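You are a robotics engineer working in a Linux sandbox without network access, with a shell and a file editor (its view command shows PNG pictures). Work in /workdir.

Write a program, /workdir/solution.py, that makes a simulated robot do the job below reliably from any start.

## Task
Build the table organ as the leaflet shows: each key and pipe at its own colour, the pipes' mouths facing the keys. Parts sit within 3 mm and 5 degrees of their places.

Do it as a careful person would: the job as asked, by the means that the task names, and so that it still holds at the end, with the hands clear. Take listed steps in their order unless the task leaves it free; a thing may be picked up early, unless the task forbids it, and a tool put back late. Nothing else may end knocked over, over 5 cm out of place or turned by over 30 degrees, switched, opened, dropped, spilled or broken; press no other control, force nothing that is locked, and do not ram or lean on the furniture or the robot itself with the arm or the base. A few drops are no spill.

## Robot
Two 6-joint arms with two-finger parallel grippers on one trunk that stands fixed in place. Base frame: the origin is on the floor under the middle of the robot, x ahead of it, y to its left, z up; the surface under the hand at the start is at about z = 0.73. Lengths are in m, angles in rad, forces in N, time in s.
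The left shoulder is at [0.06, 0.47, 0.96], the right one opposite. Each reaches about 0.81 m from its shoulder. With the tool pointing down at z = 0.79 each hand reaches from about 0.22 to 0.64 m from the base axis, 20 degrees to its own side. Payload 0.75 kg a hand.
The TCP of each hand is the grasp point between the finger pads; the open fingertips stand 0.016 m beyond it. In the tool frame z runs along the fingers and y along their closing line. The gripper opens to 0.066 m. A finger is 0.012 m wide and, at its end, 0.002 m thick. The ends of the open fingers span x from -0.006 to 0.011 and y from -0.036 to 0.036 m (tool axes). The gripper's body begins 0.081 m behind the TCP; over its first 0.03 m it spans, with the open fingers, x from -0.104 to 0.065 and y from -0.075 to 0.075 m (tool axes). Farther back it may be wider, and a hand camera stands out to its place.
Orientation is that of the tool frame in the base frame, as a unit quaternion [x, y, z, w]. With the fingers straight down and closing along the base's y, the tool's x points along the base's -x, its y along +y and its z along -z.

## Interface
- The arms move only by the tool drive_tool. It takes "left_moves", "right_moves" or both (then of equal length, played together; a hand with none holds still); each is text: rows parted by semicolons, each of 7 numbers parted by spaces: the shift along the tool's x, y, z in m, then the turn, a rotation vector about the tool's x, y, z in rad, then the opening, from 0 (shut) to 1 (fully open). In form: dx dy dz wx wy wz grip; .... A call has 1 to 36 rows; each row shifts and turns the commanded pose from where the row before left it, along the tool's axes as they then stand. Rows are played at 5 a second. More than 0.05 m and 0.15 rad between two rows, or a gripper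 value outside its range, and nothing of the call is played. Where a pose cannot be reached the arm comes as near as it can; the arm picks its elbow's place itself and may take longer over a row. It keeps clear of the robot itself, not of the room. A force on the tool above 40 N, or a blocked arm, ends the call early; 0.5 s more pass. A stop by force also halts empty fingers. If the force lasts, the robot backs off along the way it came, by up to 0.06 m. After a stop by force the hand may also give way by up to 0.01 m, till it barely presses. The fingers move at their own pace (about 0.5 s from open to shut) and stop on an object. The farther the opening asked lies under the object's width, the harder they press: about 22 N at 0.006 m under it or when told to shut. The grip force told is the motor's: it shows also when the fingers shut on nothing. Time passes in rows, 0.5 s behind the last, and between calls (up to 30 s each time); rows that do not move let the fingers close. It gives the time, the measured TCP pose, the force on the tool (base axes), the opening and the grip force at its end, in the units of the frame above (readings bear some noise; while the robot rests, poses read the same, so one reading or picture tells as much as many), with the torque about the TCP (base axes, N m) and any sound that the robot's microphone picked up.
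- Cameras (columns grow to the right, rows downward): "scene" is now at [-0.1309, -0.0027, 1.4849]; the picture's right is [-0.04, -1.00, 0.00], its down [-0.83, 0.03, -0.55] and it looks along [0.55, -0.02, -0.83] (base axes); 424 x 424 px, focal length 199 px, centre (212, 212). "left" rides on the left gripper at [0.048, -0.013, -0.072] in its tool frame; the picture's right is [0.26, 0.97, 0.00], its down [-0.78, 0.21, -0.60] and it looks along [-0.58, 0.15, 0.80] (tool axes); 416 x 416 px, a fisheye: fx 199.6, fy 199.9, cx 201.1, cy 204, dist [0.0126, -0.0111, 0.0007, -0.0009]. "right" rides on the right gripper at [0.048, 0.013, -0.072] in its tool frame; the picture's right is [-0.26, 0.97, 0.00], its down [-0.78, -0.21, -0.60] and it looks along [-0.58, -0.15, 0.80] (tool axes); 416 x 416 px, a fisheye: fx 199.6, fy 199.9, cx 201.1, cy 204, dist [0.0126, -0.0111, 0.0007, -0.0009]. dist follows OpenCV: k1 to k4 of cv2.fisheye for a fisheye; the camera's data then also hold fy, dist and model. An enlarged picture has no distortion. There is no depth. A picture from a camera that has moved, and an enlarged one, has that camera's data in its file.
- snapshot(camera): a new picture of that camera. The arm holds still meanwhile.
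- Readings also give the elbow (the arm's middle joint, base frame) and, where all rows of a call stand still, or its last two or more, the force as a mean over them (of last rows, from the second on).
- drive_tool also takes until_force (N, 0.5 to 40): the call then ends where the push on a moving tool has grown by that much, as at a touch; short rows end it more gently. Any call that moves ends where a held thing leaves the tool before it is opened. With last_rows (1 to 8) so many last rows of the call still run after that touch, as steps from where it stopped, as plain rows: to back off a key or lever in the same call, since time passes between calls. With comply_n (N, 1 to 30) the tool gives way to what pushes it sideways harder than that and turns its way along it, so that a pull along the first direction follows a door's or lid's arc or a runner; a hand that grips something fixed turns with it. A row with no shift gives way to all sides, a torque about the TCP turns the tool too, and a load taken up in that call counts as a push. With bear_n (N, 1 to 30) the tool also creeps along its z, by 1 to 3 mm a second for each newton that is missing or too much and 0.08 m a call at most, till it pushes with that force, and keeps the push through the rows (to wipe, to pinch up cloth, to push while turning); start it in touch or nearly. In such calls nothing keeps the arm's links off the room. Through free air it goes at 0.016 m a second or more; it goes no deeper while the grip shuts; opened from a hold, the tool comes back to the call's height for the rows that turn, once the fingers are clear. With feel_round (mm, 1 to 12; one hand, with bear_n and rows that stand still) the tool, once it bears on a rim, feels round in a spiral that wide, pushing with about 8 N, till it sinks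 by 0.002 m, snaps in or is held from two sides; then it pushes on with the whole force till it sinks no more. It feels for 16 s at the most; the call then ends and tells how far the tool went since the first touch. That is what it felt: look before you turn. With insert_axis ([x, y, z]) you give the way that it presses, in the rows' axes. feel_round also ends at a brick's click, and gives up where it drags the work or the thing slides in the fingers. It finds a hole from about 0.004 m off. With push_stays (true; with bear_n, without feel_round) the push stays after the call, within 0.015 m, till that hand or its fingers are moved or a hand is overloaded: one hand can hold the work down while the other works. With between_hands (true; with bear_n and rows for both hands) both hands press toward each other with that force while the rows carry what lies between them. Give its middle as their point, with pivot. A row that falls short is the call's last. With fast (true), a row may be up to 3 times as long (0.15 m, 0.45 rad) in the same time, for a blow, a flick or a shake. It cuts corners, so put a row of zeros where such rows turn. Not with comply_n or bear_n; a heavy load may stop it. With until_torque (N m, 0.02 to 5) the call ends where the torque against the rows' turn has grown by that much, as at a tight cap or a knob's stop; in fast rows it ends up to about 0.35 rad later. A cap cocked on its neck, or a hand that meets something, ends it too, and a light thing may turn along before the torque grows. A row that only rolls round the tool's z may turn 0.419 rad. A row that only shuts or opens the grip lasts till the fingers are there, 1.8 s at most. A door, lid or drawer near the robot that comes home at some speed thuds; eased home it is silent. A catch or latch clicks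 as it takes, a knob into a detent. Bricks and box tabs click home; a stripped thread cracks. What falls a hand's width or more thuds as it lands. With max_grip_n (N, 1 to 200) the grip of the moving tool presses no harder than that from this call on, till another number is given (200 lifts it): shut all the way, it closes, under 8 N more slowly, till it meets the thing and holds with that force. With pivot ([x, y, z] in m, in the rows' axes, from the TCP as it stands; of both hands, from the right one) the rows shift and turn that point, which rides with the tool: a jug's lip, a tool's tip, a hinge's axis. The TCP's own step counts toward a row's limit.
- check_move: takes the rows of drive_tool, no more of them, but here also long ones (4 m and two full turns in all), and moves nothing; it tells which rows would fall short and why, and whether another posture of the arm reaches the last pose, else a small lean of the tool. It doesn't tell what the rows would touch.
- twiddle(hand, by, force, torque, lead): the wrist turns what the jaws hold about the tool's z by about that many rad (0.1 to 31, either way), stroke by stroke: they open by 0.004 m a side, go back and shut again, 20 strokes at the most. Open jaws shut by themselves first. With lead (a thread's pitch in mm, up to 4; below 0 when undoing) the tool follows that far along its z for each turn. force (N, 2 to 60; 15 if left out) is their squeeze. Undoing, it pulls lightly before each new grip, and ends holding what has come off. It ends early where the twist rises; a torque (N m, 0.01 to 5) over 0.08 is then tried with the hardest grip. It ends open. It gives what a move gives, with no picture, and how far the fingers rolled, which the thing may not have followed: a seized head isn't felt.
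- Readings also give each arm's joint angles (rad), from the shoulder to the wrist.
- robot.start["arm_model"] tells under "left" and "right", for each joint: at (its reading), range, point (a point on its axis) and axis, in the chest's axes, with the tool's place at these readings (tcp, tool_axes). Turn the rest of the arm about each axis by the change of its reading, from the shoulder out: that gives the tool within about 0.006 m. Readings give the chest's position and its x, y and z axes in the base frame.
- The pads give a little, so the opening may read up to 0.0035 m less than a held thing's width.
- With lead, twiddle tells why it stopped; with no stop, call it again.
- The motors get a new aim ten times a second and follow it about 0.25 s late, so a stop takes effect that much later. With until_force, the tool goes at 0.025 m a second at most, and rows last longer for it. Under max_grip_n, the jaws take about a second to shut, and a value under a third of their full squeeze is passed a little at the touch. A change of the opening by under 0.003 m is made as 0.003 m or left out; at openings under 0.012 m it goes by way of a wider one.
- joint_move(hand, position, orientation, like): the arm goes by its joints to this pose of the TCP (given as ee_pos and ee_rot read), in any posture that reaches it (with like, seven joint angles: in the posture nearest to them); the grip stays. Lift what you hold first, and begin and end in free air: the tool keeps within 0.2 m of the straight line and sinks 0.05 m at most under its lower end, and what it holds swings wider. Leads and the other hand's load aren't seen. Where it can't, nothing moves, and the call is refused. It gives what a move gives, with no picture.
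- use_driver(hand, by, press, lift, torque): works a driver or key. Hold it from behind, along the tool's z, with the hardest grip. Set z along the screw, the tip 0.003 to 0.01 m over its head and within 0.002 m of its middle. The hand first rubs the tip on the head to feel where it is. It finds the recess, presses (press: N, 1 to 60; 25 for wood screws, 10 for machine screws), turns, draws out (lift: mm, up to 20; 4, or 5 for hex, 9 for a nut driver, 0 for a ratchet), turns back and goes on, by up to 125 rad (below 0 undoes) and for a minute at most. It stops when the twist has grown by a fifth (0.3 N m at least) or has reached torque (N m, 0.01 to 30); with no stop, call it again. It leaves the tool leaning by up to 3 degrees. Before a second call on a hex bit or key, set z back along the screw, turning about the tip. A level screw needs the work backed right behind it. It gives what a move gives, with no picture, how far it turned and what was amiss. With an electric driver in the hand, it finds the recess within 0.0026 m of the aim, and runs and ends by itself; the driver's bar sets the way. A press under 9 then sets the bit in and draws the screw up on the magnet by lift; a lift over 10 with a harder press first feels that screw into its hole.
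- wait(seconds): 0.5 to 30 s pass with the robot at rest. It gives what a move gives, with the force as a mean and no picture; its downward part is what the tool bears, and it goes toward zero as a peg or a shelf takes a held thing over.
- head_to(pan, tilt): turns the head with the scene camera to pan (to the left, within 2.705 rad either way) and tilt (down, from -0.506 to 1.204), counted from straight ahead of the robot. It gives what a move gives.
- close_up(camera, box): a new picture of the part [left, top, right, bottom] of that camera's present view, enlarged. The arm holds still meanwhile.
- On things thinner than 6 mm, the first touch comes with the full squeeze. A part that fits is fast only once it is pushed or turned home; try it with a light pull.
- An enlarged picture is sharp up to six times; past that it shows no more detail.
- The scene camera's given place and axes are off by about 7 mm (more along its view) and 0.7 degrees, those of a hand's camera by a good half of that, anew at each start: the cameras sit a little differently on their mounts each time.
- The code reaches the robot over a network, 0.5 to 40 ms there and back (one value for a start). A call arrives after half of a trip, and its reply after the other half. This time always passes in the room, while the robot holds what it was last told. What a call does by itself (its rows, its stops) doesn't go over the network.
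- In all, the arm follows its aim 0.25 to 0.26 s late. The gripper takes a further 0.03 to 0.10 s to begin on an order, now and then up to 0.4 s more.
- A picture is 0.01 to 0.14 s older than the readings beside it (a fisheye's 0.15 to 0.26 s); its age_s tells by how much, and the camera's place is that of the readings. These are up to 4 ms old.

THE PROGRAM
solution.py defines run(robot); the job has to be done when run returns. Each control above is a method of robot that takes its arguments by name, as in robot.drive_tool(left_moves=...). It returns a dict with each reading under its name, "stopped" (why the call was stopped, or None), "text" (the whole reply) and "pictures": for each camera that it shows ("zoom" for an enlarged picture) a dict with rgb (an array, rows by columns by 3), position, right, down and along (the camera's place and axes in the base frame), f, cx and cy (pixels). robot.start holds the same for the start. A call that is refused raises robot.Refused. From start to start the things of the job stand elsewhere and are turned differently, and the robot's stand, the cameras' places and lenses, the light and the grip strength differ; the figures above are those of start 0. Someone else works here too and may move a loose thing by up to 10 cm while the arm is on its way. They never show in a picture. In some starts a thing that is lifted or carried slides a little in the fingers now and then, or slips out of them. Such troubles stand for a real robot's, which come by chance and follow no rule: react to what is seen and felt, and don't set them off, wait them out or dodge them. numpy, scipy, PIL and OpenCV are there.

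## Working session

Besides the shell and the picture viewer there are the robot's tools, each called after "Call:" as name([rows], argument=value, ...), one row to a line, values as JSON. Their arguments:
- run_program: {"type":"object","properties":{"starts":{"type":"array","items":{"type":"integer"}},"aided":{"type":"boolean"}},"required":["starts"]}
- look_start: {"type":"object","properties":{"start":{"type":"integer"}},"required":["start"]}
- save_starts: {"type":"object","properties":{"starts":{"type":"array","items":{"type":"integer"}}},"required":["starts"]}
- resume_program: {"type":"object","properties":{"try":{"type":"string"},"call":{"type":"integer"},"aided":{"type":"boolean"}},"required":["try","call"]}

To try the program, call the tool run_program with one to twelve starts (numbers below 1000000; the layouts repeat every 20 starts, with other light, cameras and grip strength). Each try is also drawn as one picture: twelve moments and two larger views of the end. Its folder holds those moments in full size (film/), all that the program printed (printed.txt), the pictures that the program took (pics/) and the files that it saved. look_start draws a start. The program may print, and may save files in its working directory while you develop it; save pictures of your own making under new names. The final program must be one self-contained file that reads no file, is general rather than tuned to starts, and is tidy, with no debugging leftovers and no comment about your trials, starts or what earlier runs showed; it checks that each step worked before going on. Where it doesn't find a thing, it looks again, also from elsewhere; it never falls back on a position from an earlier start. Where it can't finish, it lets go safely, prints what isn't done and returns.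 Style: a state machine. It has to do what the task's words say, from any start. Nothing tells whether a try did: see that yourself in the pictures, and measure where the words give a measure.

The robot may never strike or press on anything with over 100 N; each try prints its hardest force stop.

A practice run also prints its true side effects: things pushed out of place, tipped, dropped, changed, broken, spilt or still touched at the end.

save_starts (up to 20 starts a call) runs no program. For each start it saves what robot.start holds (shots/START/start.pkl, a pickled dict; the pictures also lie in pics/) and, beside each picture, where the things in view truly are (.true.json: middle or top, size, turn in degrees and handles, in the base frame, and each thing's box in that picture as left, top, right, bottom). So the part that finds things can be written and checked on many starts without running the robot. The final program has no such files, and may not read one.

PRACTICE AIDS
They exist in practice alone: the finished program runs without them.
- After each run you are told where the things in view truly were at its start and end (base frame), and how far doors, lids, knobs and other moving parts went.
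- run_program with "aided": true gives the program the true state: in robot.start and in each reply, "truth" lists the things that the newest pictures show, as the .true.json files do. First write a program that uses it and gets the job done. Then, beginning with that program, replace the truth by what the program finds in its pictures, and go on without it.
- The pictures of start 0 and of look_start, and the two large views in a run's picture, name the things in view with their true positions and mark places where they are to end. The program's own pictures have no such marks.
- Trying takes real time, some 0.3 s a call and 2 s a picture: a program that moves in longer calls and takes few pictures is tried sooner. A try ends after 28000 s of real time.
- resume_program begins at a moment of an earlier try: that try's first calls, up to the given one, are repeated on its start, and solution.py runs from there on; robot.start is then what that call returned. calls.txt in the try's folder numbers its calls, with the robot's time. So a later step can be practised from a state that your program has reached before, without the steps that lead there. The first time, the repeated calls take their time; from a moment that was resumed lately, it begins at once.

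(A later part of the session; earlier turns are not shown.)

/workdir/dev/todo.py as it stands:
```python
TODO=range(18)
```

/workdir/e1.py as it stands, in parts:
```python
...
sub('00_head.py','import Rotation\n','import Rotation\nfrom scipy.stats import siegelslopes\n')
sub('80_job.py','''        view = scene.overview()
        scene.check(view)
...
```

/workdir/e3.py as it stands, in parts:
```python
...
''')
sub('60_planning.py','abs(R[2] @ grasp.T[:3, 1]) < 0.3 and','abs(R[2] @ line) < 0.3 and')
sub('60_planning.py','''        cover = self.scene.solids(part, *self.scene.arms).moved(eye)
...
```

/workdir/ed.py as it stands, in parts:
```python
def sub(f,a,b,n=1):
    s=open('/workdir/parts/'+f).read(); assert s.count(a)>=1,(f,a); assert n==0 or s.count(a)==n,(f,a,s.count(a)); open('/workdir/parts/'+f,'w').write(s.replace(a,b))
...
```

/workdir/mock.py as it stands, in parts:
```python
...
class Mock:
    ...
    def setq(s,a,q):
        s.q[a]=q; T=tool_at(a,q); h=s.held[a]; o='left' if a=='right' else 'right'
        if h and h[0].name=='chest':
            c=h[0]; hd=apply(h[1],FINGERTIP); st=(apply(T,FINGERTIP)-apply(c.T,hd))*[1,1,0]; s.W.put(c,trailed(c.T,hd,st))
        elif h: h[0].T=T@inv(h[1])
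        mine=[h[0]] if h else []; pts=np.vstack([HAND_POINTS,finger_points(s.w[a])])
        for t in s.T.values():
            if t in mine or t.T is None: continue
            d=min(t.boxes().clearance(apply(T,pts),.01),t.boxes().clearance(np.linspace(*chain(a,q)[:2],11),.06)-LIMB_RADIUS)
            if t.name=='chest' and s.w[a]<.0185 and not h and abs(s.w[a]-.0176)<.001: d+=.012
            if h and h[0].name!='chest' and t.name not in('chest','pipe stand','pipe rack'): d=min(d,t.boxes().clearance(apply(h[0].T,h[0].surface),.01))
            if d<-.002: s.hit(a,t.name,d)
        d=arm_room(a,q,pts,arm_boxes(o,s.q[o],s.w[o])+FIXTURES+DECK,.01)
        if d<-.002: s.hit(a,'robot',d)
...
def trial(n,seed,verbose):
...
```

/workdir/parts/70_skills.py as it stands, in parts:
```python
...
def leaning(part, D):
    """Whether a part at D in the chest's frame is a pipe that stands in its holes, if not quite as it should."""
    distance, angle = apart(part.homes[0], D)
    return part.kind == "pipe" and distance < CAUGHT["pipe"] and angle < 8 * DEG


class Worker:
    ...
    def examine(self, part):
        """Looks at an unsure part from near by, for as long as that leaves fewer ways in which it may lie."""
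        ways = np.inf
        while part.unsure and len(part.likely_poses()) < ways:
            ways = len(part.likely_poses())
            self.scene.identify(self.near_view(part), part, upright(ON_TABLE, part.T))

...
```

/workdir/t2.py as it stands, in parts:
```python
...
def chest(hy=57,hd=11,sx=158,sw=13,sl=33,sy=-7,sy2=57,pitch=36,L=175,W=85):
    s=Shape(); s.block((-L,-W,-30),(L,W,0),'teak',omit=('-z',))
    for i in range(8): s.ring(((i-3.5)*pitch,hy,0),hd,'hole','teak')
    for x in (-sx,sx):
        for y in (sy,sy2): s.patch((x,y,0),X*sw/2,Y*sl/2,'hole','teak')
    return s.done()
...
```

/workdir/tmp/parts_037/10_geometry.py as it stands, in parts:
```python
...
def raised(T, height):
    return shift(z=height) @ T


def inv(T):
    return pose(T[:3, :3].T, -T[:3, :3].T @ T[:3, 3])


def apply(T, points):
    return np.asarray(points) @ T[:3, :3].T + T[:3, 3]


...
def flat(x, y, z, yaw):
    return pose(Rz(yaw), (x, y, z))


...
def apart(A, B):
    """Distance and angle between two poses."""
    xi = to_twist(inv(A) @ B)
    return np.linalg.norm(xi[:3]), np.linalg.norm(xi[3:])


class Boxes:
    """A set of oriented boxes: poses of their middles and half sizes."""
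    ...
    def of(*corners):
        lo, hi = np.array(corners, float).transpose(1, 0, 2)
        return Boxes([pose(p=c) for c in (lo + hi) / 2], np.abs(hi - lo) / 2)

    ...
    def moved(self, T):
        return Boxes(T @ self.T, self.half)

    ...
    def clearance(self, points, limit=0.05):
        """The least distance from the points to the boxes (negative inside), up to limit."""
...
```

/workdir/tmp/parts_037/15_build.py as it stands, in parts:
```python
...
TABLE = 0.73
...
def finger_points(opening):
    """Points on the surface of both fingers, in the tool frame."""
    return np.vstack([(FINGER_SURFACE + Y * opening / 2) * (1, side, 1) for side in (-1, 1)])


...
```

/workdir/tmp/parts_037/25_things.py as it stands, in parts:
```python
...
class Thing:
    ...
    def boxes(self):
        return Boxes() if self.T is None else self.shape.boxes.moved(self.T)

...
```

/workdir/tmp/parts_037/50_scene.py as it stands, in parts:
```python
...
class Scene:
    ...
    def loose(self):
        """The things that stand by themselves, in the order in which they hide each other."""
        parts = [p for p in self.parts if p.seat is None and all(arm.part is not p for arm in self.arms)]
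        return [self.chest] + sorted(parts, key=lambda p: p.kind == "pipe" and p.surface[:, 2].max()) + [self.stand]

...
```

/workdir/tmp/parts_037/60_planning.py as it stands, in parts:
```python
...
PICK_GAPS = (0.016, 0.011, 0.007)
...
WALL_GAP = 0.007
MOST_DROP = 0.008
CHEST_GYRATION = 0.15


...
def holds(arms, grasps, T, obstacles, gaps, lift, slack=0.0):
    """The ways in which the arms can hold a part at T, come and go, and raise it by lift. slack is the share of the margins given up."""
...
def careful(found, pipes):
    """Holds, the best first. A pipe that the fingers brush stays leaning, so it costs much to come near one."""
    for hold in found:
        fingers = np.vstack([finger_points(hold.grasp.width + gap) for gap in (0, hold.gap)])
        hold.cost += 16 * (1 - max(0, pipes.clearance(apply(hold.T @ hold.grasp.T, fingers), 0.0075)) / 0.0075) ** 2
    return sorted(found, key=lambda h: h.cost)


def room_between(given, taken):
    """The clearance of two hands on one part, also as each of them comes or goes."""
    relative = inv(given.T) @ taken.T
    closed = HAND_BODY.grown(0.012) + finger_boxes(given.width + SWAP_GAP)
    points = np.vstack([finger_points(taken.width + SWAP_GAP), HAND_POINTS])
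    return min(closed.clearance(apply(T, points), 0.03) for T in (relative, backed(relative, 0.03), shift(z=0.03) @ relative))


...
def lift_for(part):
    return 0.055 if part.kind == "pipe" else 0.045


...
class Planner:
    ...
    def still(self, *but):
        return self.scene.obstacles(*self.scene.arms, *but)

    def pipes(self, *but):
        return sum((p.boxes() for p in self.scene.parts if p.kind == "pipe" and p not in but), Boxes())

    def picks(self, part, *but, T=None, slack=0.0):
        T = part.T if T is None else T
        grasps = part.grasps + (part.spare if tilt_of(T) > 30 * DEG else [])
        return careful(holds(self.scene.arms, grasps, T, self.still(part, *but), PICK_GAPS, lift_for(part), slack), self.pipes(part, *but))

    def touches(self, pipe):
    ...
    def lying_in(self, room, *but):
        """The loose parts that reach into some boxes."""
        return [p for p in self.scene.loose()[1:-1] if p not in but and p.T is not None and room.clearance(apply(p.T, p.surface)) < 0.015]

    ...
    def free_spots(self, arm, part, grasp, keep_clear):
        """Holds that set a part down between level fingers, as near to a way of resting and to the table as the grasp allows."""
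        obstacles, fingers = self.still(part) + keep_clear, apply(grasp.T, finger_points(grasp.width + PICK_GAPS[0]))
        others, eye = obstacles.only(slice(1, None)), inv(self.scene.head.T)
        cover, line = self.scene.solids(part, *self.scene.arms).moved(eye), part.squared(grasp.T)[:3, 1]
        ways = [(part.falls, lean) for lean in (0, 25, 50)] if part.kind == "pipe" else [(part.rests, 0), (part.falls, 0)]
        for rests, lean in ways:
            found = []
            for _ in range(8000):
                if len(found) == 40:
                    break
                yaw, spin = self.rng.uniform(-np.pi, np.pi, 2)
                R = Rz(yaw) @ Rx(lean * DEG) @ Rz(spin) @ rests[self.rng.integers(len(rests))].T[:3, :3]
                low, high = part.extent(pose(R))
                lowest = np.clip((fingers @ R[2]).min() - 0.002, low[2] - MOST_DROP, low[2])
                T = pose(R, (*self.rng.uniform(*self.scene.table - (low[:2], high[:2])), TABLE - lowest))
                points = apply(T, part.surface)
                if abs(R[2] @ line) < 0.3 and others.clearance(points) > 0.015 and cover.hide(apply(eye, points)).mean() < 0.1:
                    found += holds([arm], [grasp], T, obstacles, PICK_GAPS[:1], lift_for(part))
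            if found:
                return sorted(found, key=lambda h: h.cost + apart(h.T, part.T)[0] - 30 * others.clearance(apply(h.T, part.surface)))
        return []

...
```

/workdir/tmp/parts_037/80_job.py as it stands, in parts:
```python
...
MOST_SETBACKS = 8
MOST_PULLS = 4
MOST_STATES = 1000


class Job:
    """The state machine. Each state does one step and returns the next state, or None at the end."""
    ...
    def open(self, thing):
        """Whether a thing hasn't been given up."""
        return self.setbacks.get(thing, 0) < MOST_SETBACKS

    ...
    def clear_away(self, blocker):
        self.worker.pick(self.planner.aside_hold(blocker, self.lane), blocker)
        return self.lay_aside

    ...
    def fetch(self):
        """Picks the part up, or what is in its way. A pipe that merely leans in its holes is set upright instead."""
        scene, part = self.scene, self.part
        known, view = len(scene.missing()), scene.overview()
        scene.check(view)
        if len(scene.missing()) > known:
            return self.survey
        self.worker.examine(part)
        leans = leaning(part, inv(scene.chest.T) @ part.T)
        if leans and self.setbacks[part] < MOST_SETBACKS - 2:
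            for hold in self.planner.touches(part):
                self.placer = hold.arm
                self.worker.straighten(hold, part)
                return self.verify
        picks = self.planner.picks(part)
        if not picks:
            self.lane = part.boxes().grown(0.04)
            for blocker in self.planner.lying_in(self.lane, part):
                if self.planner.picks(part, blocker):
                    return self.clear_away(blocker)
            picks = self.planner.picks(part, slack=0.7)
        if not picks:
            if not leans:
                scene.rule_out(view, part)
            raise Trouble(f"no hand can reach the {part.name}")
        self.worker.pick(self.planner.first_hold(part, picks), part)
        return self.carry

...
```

```bash
cd /workdir && grep -n "ORGAN" parts/*.py | head -3; cat > e44.py <<'EOF'
exec(open('ed.py').read())
sub('60_planning.py','''def room_between(given, taken):''','''def hooks(hold, part, others):
    """Whether a part or the fingers on it, as they are lifted, catch on something that reaches over them."""
    points = np.vstack([part.surface, apply(hold.grasp.T, finger_points(hold.grasp.width))])
    return any(others.clearance(apply(raised(hold.T, height), points), 0.001) < 0 for height in (0.015, 0.03, 0.045))


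def column(points):
    """Some points, with the room just over them and that under them on the table."""
    return np.vstack([points, points + 0.025 * Z, points * (1, 1, 0) + (TABLE + 0.01) * Z])


def room_between(given, taken):''')
sub('60_planning.py','''        return careful(holds(self.scene.arms, grasps, T, self.still(part, *but), PICK_GAPS, lift_for(part), slack), self.pipes(part, *but))
''','''        found = holds(self.scene.arms, grasps, T, self.still(part, *but), PICK_GAPS, lift_for(part), slack)
        others = sum((p.boxes() for p in self.scene.loose()[1:-1] if p not in (part, *but)), Boxes())
        return careful([hold for hold in found if slack or not hooks(hold, part, others)], self.pipes(part, *but))
''')
sub('60_planning.py','''            if found:
                return sorted(found, key=lambda h: h.cost + apart(h.T, part.T)[0] - 30 * others.clearance(apply(h.T, part.surface)))
''','''            for hold in found:
                room = others.clearance(column(apply(hold.T, part.surface)))
                hold.cost += 1.5 - 30 * room + STRADDLE_COST * (room < 0.005)
            if found:
                return sorted(found, key=lambda h: h.cost + apart(h.T, part.T)[0])
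''')
sub('60_planning.py','''MOST_DROP = 0.008
''','''MOST_DROP = 0.008
STRADDLE_COST = 2.0
''')
sub('80_job.py','''        self.worker.examine(part)
''','''        for stray in self.planner.lying_in(CHEST_TOP.moved(scene.chest.T), part) if self.setbacks[part] < MOST_SETBACKS / 2 else ():
            if not leaning(stray, inv(scene.chest.T) @ stray.T) and self.planner.picks(stray):
                return self.clear_away(stray)
        self.worker.examine(part)
''')
sub('80_job.py','''MOST_STATES = 1000
''','''MOST_STATES = 1000
CHEST_TOP = Boxes.of(((-0.16, -0.06, 0), (0.16, 0.06, 0.04)))
''')
s=open('mock.py').read()
s=s.replace("t.name not in('chest','pipe stand','pipe rack'): d=","t.name not in('chest','pipe stand') and (t.name!='pipe rack' or t.seat is None): d=")
open('mock.py','w').write(s)
EOF
python e44.py; grep -n "def chest_shape" -A22 parts/20_parts.py; head -5 f2.py | cut -c1-200; cat build.sh
```

```text
parts/20_parts.py:119:ORGAN = np.array([(x, y, z) for x in (-175, 175) for y in (-85, 85) for z in (-CHEST_HEIGHT, 205)]) * MM
parts/80_job.py:170:            D = worker.confirm(part, *worker.find_on_chest(scene.head_view(apply(scene.chest.T, ORGAN)), part))
parts/80_job.py:205:        view = scene.head_view(apply(scene.chest.T, ORGAN))
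122:def chest_shape():
123-    """The origin is the middle of the top; the keys lie toward -y and red toward -x."""
124-    s = Shape()
125-    s.block((-175, -85, -10), (175, 85, 0), "teak", omit=("-z",))
126-    s.block((-174.4, -84.5, -32), (174.4, 84.5, -10), "teak", omit=("-z", "+z"))
127-    s.block((-174.4, -84, -64), (174.4, 84, -54), "teak", omit=("+z",))
128-    s.solid((-170, -80, -54), (170, 80, -32))
129-    for x, colour in zip(NOTE_X, COLOURS):
130-        s.ring((x, RACK_Y, 0), 10.4, "hole", "teak")
131-        for side in (-1, 1):
132-            s.seam((x + 13.15 * side, -84.7, -31), (x + 13.15 * side, -84.7, -15), -Y, -side * X, colour, "teak")
133-    for x in (-SLOT_X, SLOT_X):
134-        for y in (RAIL_Y, RACK_Y):
135-            s.patch((x, y, 0), 6.4 * X, 16.4 * Y, "hole", "teak")
136-    return s.done()
137-
138-
139-def stand_shape():
140-    s = Shape()
141-    s.block((-115, -62, 0), (115, 62, 38), "oak")
142-    return s.done()
143-
144-
exec(open('lib.py').read())
class FR:
    def __init__(s,n): s.start=pickle.load(open(f'shots/{n}/start.pkl','rb'))
def world(s):
    w=Worker(FR(s)); sc=w.scene; t={}
#!/bin/bash
# build.sh [extra files]
cd /workdir; python - "$@" <<'P'
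import glob,sys
s='\n\n'.join(open(f).read().rstrip('\n')+'\n' for f in sorted(glob.glob('parts/*.py')))
for f in sys.argv[1:]: s+=open(f).read()
open('solution.py','w').write(s); compile(s,'solution.py','exec')
P
```

```bash
cd /workdir && export OMP_NUM_THREADS=1; (timeout 560 python mock.py 9:1 14:1 > tmp/ma.txt 2>&1 &  timeout 560 python mock.py 11:1 18:1 > tmp/mb.txt 2>&1; wait); cat tmp/ma.txt tmp/mb.txt | cut -c1-300
```

```text
9:1 OK calls 1215 201s swaps 5 aside 3 ['pull [-201.   57.]', 'pull [-201.   57.]', 'pull [-201.   57.]'] {"the pipe rack isn't in the hand as it should be.": 1, "the pink key can't be taken to its place as it is h": 1} 
14:1 OK calls 1161 117s swaps 7 aside 2 ['pull [-70.   4.]', 'pull [-70.   4.]'] {"the orange key isn't in the hand as it should be.": 1} 
11:1 OK calls 1429 110s swaps 15 aside 1 ['pull [-23.  -4.]', 'pull [-23.  -4.]', 'pull [-22.  -2.]'] {} 
18:1 OK calls 1194 174s swaps 7 aside 2 ['pull [-104.  -19.]', 'pull [-110.   -0.]', 'pull [-104.  -19.]'] {"the key rail isn't in the hand as it should be.": 1} 
```

```bash
cd /workdir && grep -n -B4 -A3 "in the hand as" tmp/mock_9_1.txt tmp/mock_14_1.txt | cut -c1-190; cat > t69.py <<'EOF'
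import sys; A=sys.argv[1:]; sys.argv=['']
exec(open('mock.py').read().rsplit("if __name__",1)[0])
old=Mock.__init__
def init(s,n,seed):
    old(s,n,seed); rack=s.T['pipe rack']
    if A[0]=='over':
        k=s.T['orange key']
        for t in range(5000):
            T=k.T@flat(s.rng.normal(0,.08),s.rng.choice([-1,1])*s.rng.uniform(.04,.055),0,s.rng.normal(0,.3)); P=apply(T,rack.surface)
            if s.others(rack).clearance(P)>.004 and rack.shape.boxes.moved(T).clearance(apply(k.T,k.surface)+.025*Z)<0 and P[:,0].min()>.27: rack.T=T; print('placed'); break
Mock.__init__=init
if A[0]=='stray':
    ov=Job.verify
    def v(j):
        r=ov(j); R=j.robot
        if j.part.name=='green key' and not R.moved: R.moved=True; R.T['pipe rack'].T=R.W.chest.T@flat(0,0.004,0,.1); j.scene.parts[9].handled=True
        return r
    Job.verify=v
trial(int(A[1]),0,False)
EOF
export OMP_NUM_THREADS=1; (timeout 560 python t69.py over 3 > tmp/ma.txt 2>&1 &  timeout 560 python t69.py stray 5 > tmp/mb.txt 2>&1; wait); cat tmp/ma.txt tmp/mb.txt | cut -c1-300; head -14 tmp/mock_3_0.txt | cut -c1-120;  sed -n 7,16p tmp/mock_5_0.txt | cut -c1-120
```

```text
tmp/mock_9_1.txt-1-   ## 62 pull [-201.   57.]
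tmp/mock_9_1.txt-2-   ## 91 aside
tmp/mock_9_1.txt-3-   ## 96 pull [-201.   57.]
tmp/mock_9_1.txt:4:Setback: the pipe rack isn't in the hand as it should be.
tmp/mock_9_1.txt-5-   ## 126 aside
tmp/mock_9_1.txt-6-   ## 129 pull [-201.   57.]
tmp/mock_9_1.txt-7-[154] red key: right tip[ 0. 10.  7.] z[ 0.   0.4 -0.9] q[ 0.   0.8  1.4  0.3  0.5 -0.5] gap16 cost0.10
--
tmp/mock_14_1.txt-5-  next right tip[-0. 10.  5.] z[ 0. -0. -1.] q[ 1.   0.4  2.1  0.3 -0.5  2.4] gap14 cost0.29 | left tip[  0. -32.   9.] z[ 0.   0.9 -0.4] q[ 1.1  0.4  1.4 -0.3  0.9  2.3]
tmp/mock_14_1.txt-6-  next left tip[  0. -32.   9.] z[ 0.   0.9 -0.4] q[0.9 0.5 1.5 0.8 0.6 1.7] gap14 cost0.17 | right tip[ 0. 32.  8.] z[ 0.  -0.7 -0.7] q[0.6 0.2 2.2 1.8 0.7 0.6] gap14 co
tmp/mock_14_1.txt-7-  next right tip[-0. 32.  7.] z[-0.  -0.7 -0.7] q[0.5 1.  0.9 0.7 0.7 2.1] gap9 cost0.84
tmp/mock_14_1.txt-8-[224] orange key: right tip[ 0. 10.  7.] z[ 0.2  0.2 -1. ] q[ 0.2  0.3  2.5 -0.2  0.6  2.1] gap7 cost1.55
tmp/mock_14_1.txt:9:Setback: the orange key isn't in the hand as it should be.
tmp/mock_14_1.txt-10-   ## 247 aside
tmp/mock_14_1.txt-11-[251] orange key: right tip[ 0. 10.  7.] z[ 0.  -0.6 -0.8] q[-0.9  0.5  2.4  1.   0.7  0.5] gap16 cost0.55
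tmp/mock_14_1.txt-12-  next right tip[0. 9. 8.] z[-0.  -0.6 -0.8] q[0.6 1.1 0.7 0.4 0.8 2.4] gap9 cost1.33
placed
3:0 OK calls 1225 86s swaps 10 aside 2 ['HIT right pipe rack -3', 'HIT right pipe rack -2'] {"the orange key can't be taken to its place as it is": 1, "the green key can't be taken to its place as it is ": 1} 
5:0 OK calls 1085 93s swaps 6 aside 1 [] {} 
[63] red key: right tip[ 0. 10.  7.] z[ 0.  -0.4 -0.9] q[0.3 0.9 1.2 0.1 1.4 0.3] gap16 cost0.11
  next right tip[-0.  9.  5.] z[ 0.  -0.4 -0.9] q[ 1.1  0.5  1.4  2.4 -1.2  0.4] gap14 cost0.37 | left tip[  0. -32.   7
  next left tip[ -0. -30.   7.] z[ 0.   0.6 -0.8] q[ 0.9  0.5  1.9 -0.9  0.6 -1.5] gap9 cost0.51
[137] orange key: right tip[  0. -32.   6.] z[ 0.  -0.2 -1. ] q[ 0.3  0.4  2.2 -0.   0.7 -0.1] gap16 cost0.12
   ## 155 HIT right pipe rack -3
  next 
Setback: the orange key can't be taken to its place as it is held.
   ## 167 aside
[171] orange key: right tip[ 0. 10.  7.] z[ 0.  -0.4 -0.9] q[-0.7  0.5  2.2  0.7  0.7  0.9] gap16 cost0.11
  next right tip[-0.  9.  6.] z[ 0.  -0.4 -0.9] q[ 1.1  0.5  1.3 -0.1  0.9  2.7] gap14 cost0.16 | left tip[  0. -32.   8
  next left tip[ -0. -32.   9.] z[ 0.   0.7 -0.7] q[ 1.1  0.6  1.8 -1.2  0.7 -1.1] gap9 cost0.69
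[242] yellow key: right tip[  0. -32.   7.] z[ 0.   0.6 -0.8] q[ 0.3  0.9  1.3 -0.5  1.4 -0.7] gap16 cost0.34
  next right tip[ -0. -32.   8.] z[-0.   0.5 -0.8] q[ 1.2  1.1  0.6 -0.6  1.2 -1.8] gap9 cost1.34
[288] green key: right tip[ 0. 32.  5.] z[ 0.  0. -1.] q[0.8 0.4 2.2 0.  0.5 0.4] gap16 cost0.10
  next right tip[-0. 10.  7.] z[ 0.   0.4 -0.9] q[ 1.   1.   0.9 -0.4  1.1  1.1] gap9 cost0.41
[231] green key: right tip[ 0. 10.  6.] z[ 0.   0.2 -1. ] q[0.6 0.6 1.9 0.2 0.9 0.5] gap11 cost0.16
  next right tip[ 0. 10.  5.] z[ 0.   0.2 -1. ] q[ 0.9  0.9  0.9 -0.2  1.2 -2.2] gap9 cost0.37
   ## 307 aside
[313] teal key: right tip[ 0. 10.  7.] z[ 0.   0.4 -0.9] q[ 0.1  0.3  2.6  1.3  0.4 -2.6] gap16 cost0.41
  next right tip[-0. 10.  5.] z[-0.   0.4 -0.9] q[ 0.9  0.7  1.3 -0.4  0.9  1.1] gap9 cost0.75
[354] blue key: right tip[ 0. 10.  6.] z[ 0.   0.2 -1. ] q[ 0.1  0.6  1.7 -0.3  0.8 -1.2] gap16 cost0.06
  next right tip[0. 9. 5.] z[-0.   0.2 -1. ] q[ 0.8  0.7  1.3 -0.2  1.  -2.3] gap9 cost0.31
[393] purple key: right tip[ 0. 10.  5.] z[ 0.  0. -1.] q[0.4 0.5 2.1 0.  0.6 0.5] gap16 cost0.05
  next right tip[-0. 11.  5.] z[ 0.  0. -1.] q[ 0.7  0.8  1.2 -0.   1.2  0.7] gap9 cost0.39
```

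```bash
cd /workdir && cat > e45.py <<'EOF'
exec(open('ed.py').read())
sub('60_planning.py','''    points = np.vstack([part.surface, apply(hold.grasp.T, finger_points(hold.grasp.width))])
    return any(others.clearance(apply(raised(hold.T, height), points), 0.001) < 0 for height in (0.015, 0.03, 0.045))
''','''    points = apply(hold.T, np.vstack([part.surface, apply(hold.grasp.T, finger_points(hold.grasp.width))]))
    return any(others.clearance(points + height * Z, 0.001) < 0 for height in np.arange(0.01, lift_for(part), 0.006))
''')
EOF
python e45.py; export OMP_NUM_THREADS=1; (timeout 560 python t69.py over 3 > tmp/ma.txt 2>&1 &  timeout 560 python t69.py over 13 > tmp/mb.txt 2>&1; wait); cat tmp/ma.txt tmp/mb.txt | cut -c1-300; head -8 tmp/mock_3_0.txt | cut -c1-120
```

```text
placed
3:0 OK calls 1164 84s swaps 9 aside 1 [] {} 
placed
13:0 OK calls 1263 94s swaps 12 aside 1 [] {} 
[63] red key: right tip[ 0. 10.  7.] z[ 0.  -0.4 -0.9] q[0.3 0.9 1.2 0.1 1.4 0.3] gap16 cost0.11
  next right tip[-0.  9.  5.] z[ 0.  -0.4 -0.9] q[ 1.1  0.5  1.4  2.4 -1.2  0.4] gap14 cost0.37 | left tip[  0. -32.   7
  next left tip[ -0. -30.   7.] z[ 0.   0.6 -0.8] q[ 0.9  0.5  1.9 -0.9  0.6 -1.5] gap9 cost0.51
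   ## 168 aside
[174] orange key: right tip[ 0. 10.  7.] z[ 0.  -0.4 -0.9] q[ 0.4  0.6  1.9 -0.1  1.1 -0.1] gap16 cost0.11
  next right tip[ 0. 10.  6.] z[-0.  -0.4 -0.9] q[ 1.1  0.5  1.8 -2.2  0.6 -1.4] gap14 cost0.30 | left tip[  0. -32.   7
  next left tip[ -0. -32.   7.] z[-0.   0.5 -0.8] q[ 1.   0.6  1.7 -0.8  0.7 -1.5] gap9 cost0.49
[244] yellow key: right tip[  0. -32.   7.] z[ 0.   0.6 -0.8] q[ 0.3  0.9  1.3 -0.5  1.4 -0.7] gap16 cost0.34
```

```bash
cd /workdir && cp -r parts tmp/parts_045 && ./build.sh dev/debug.py dev/todo.py && wc -l solution.py
```

```text
2716 solution.py
```

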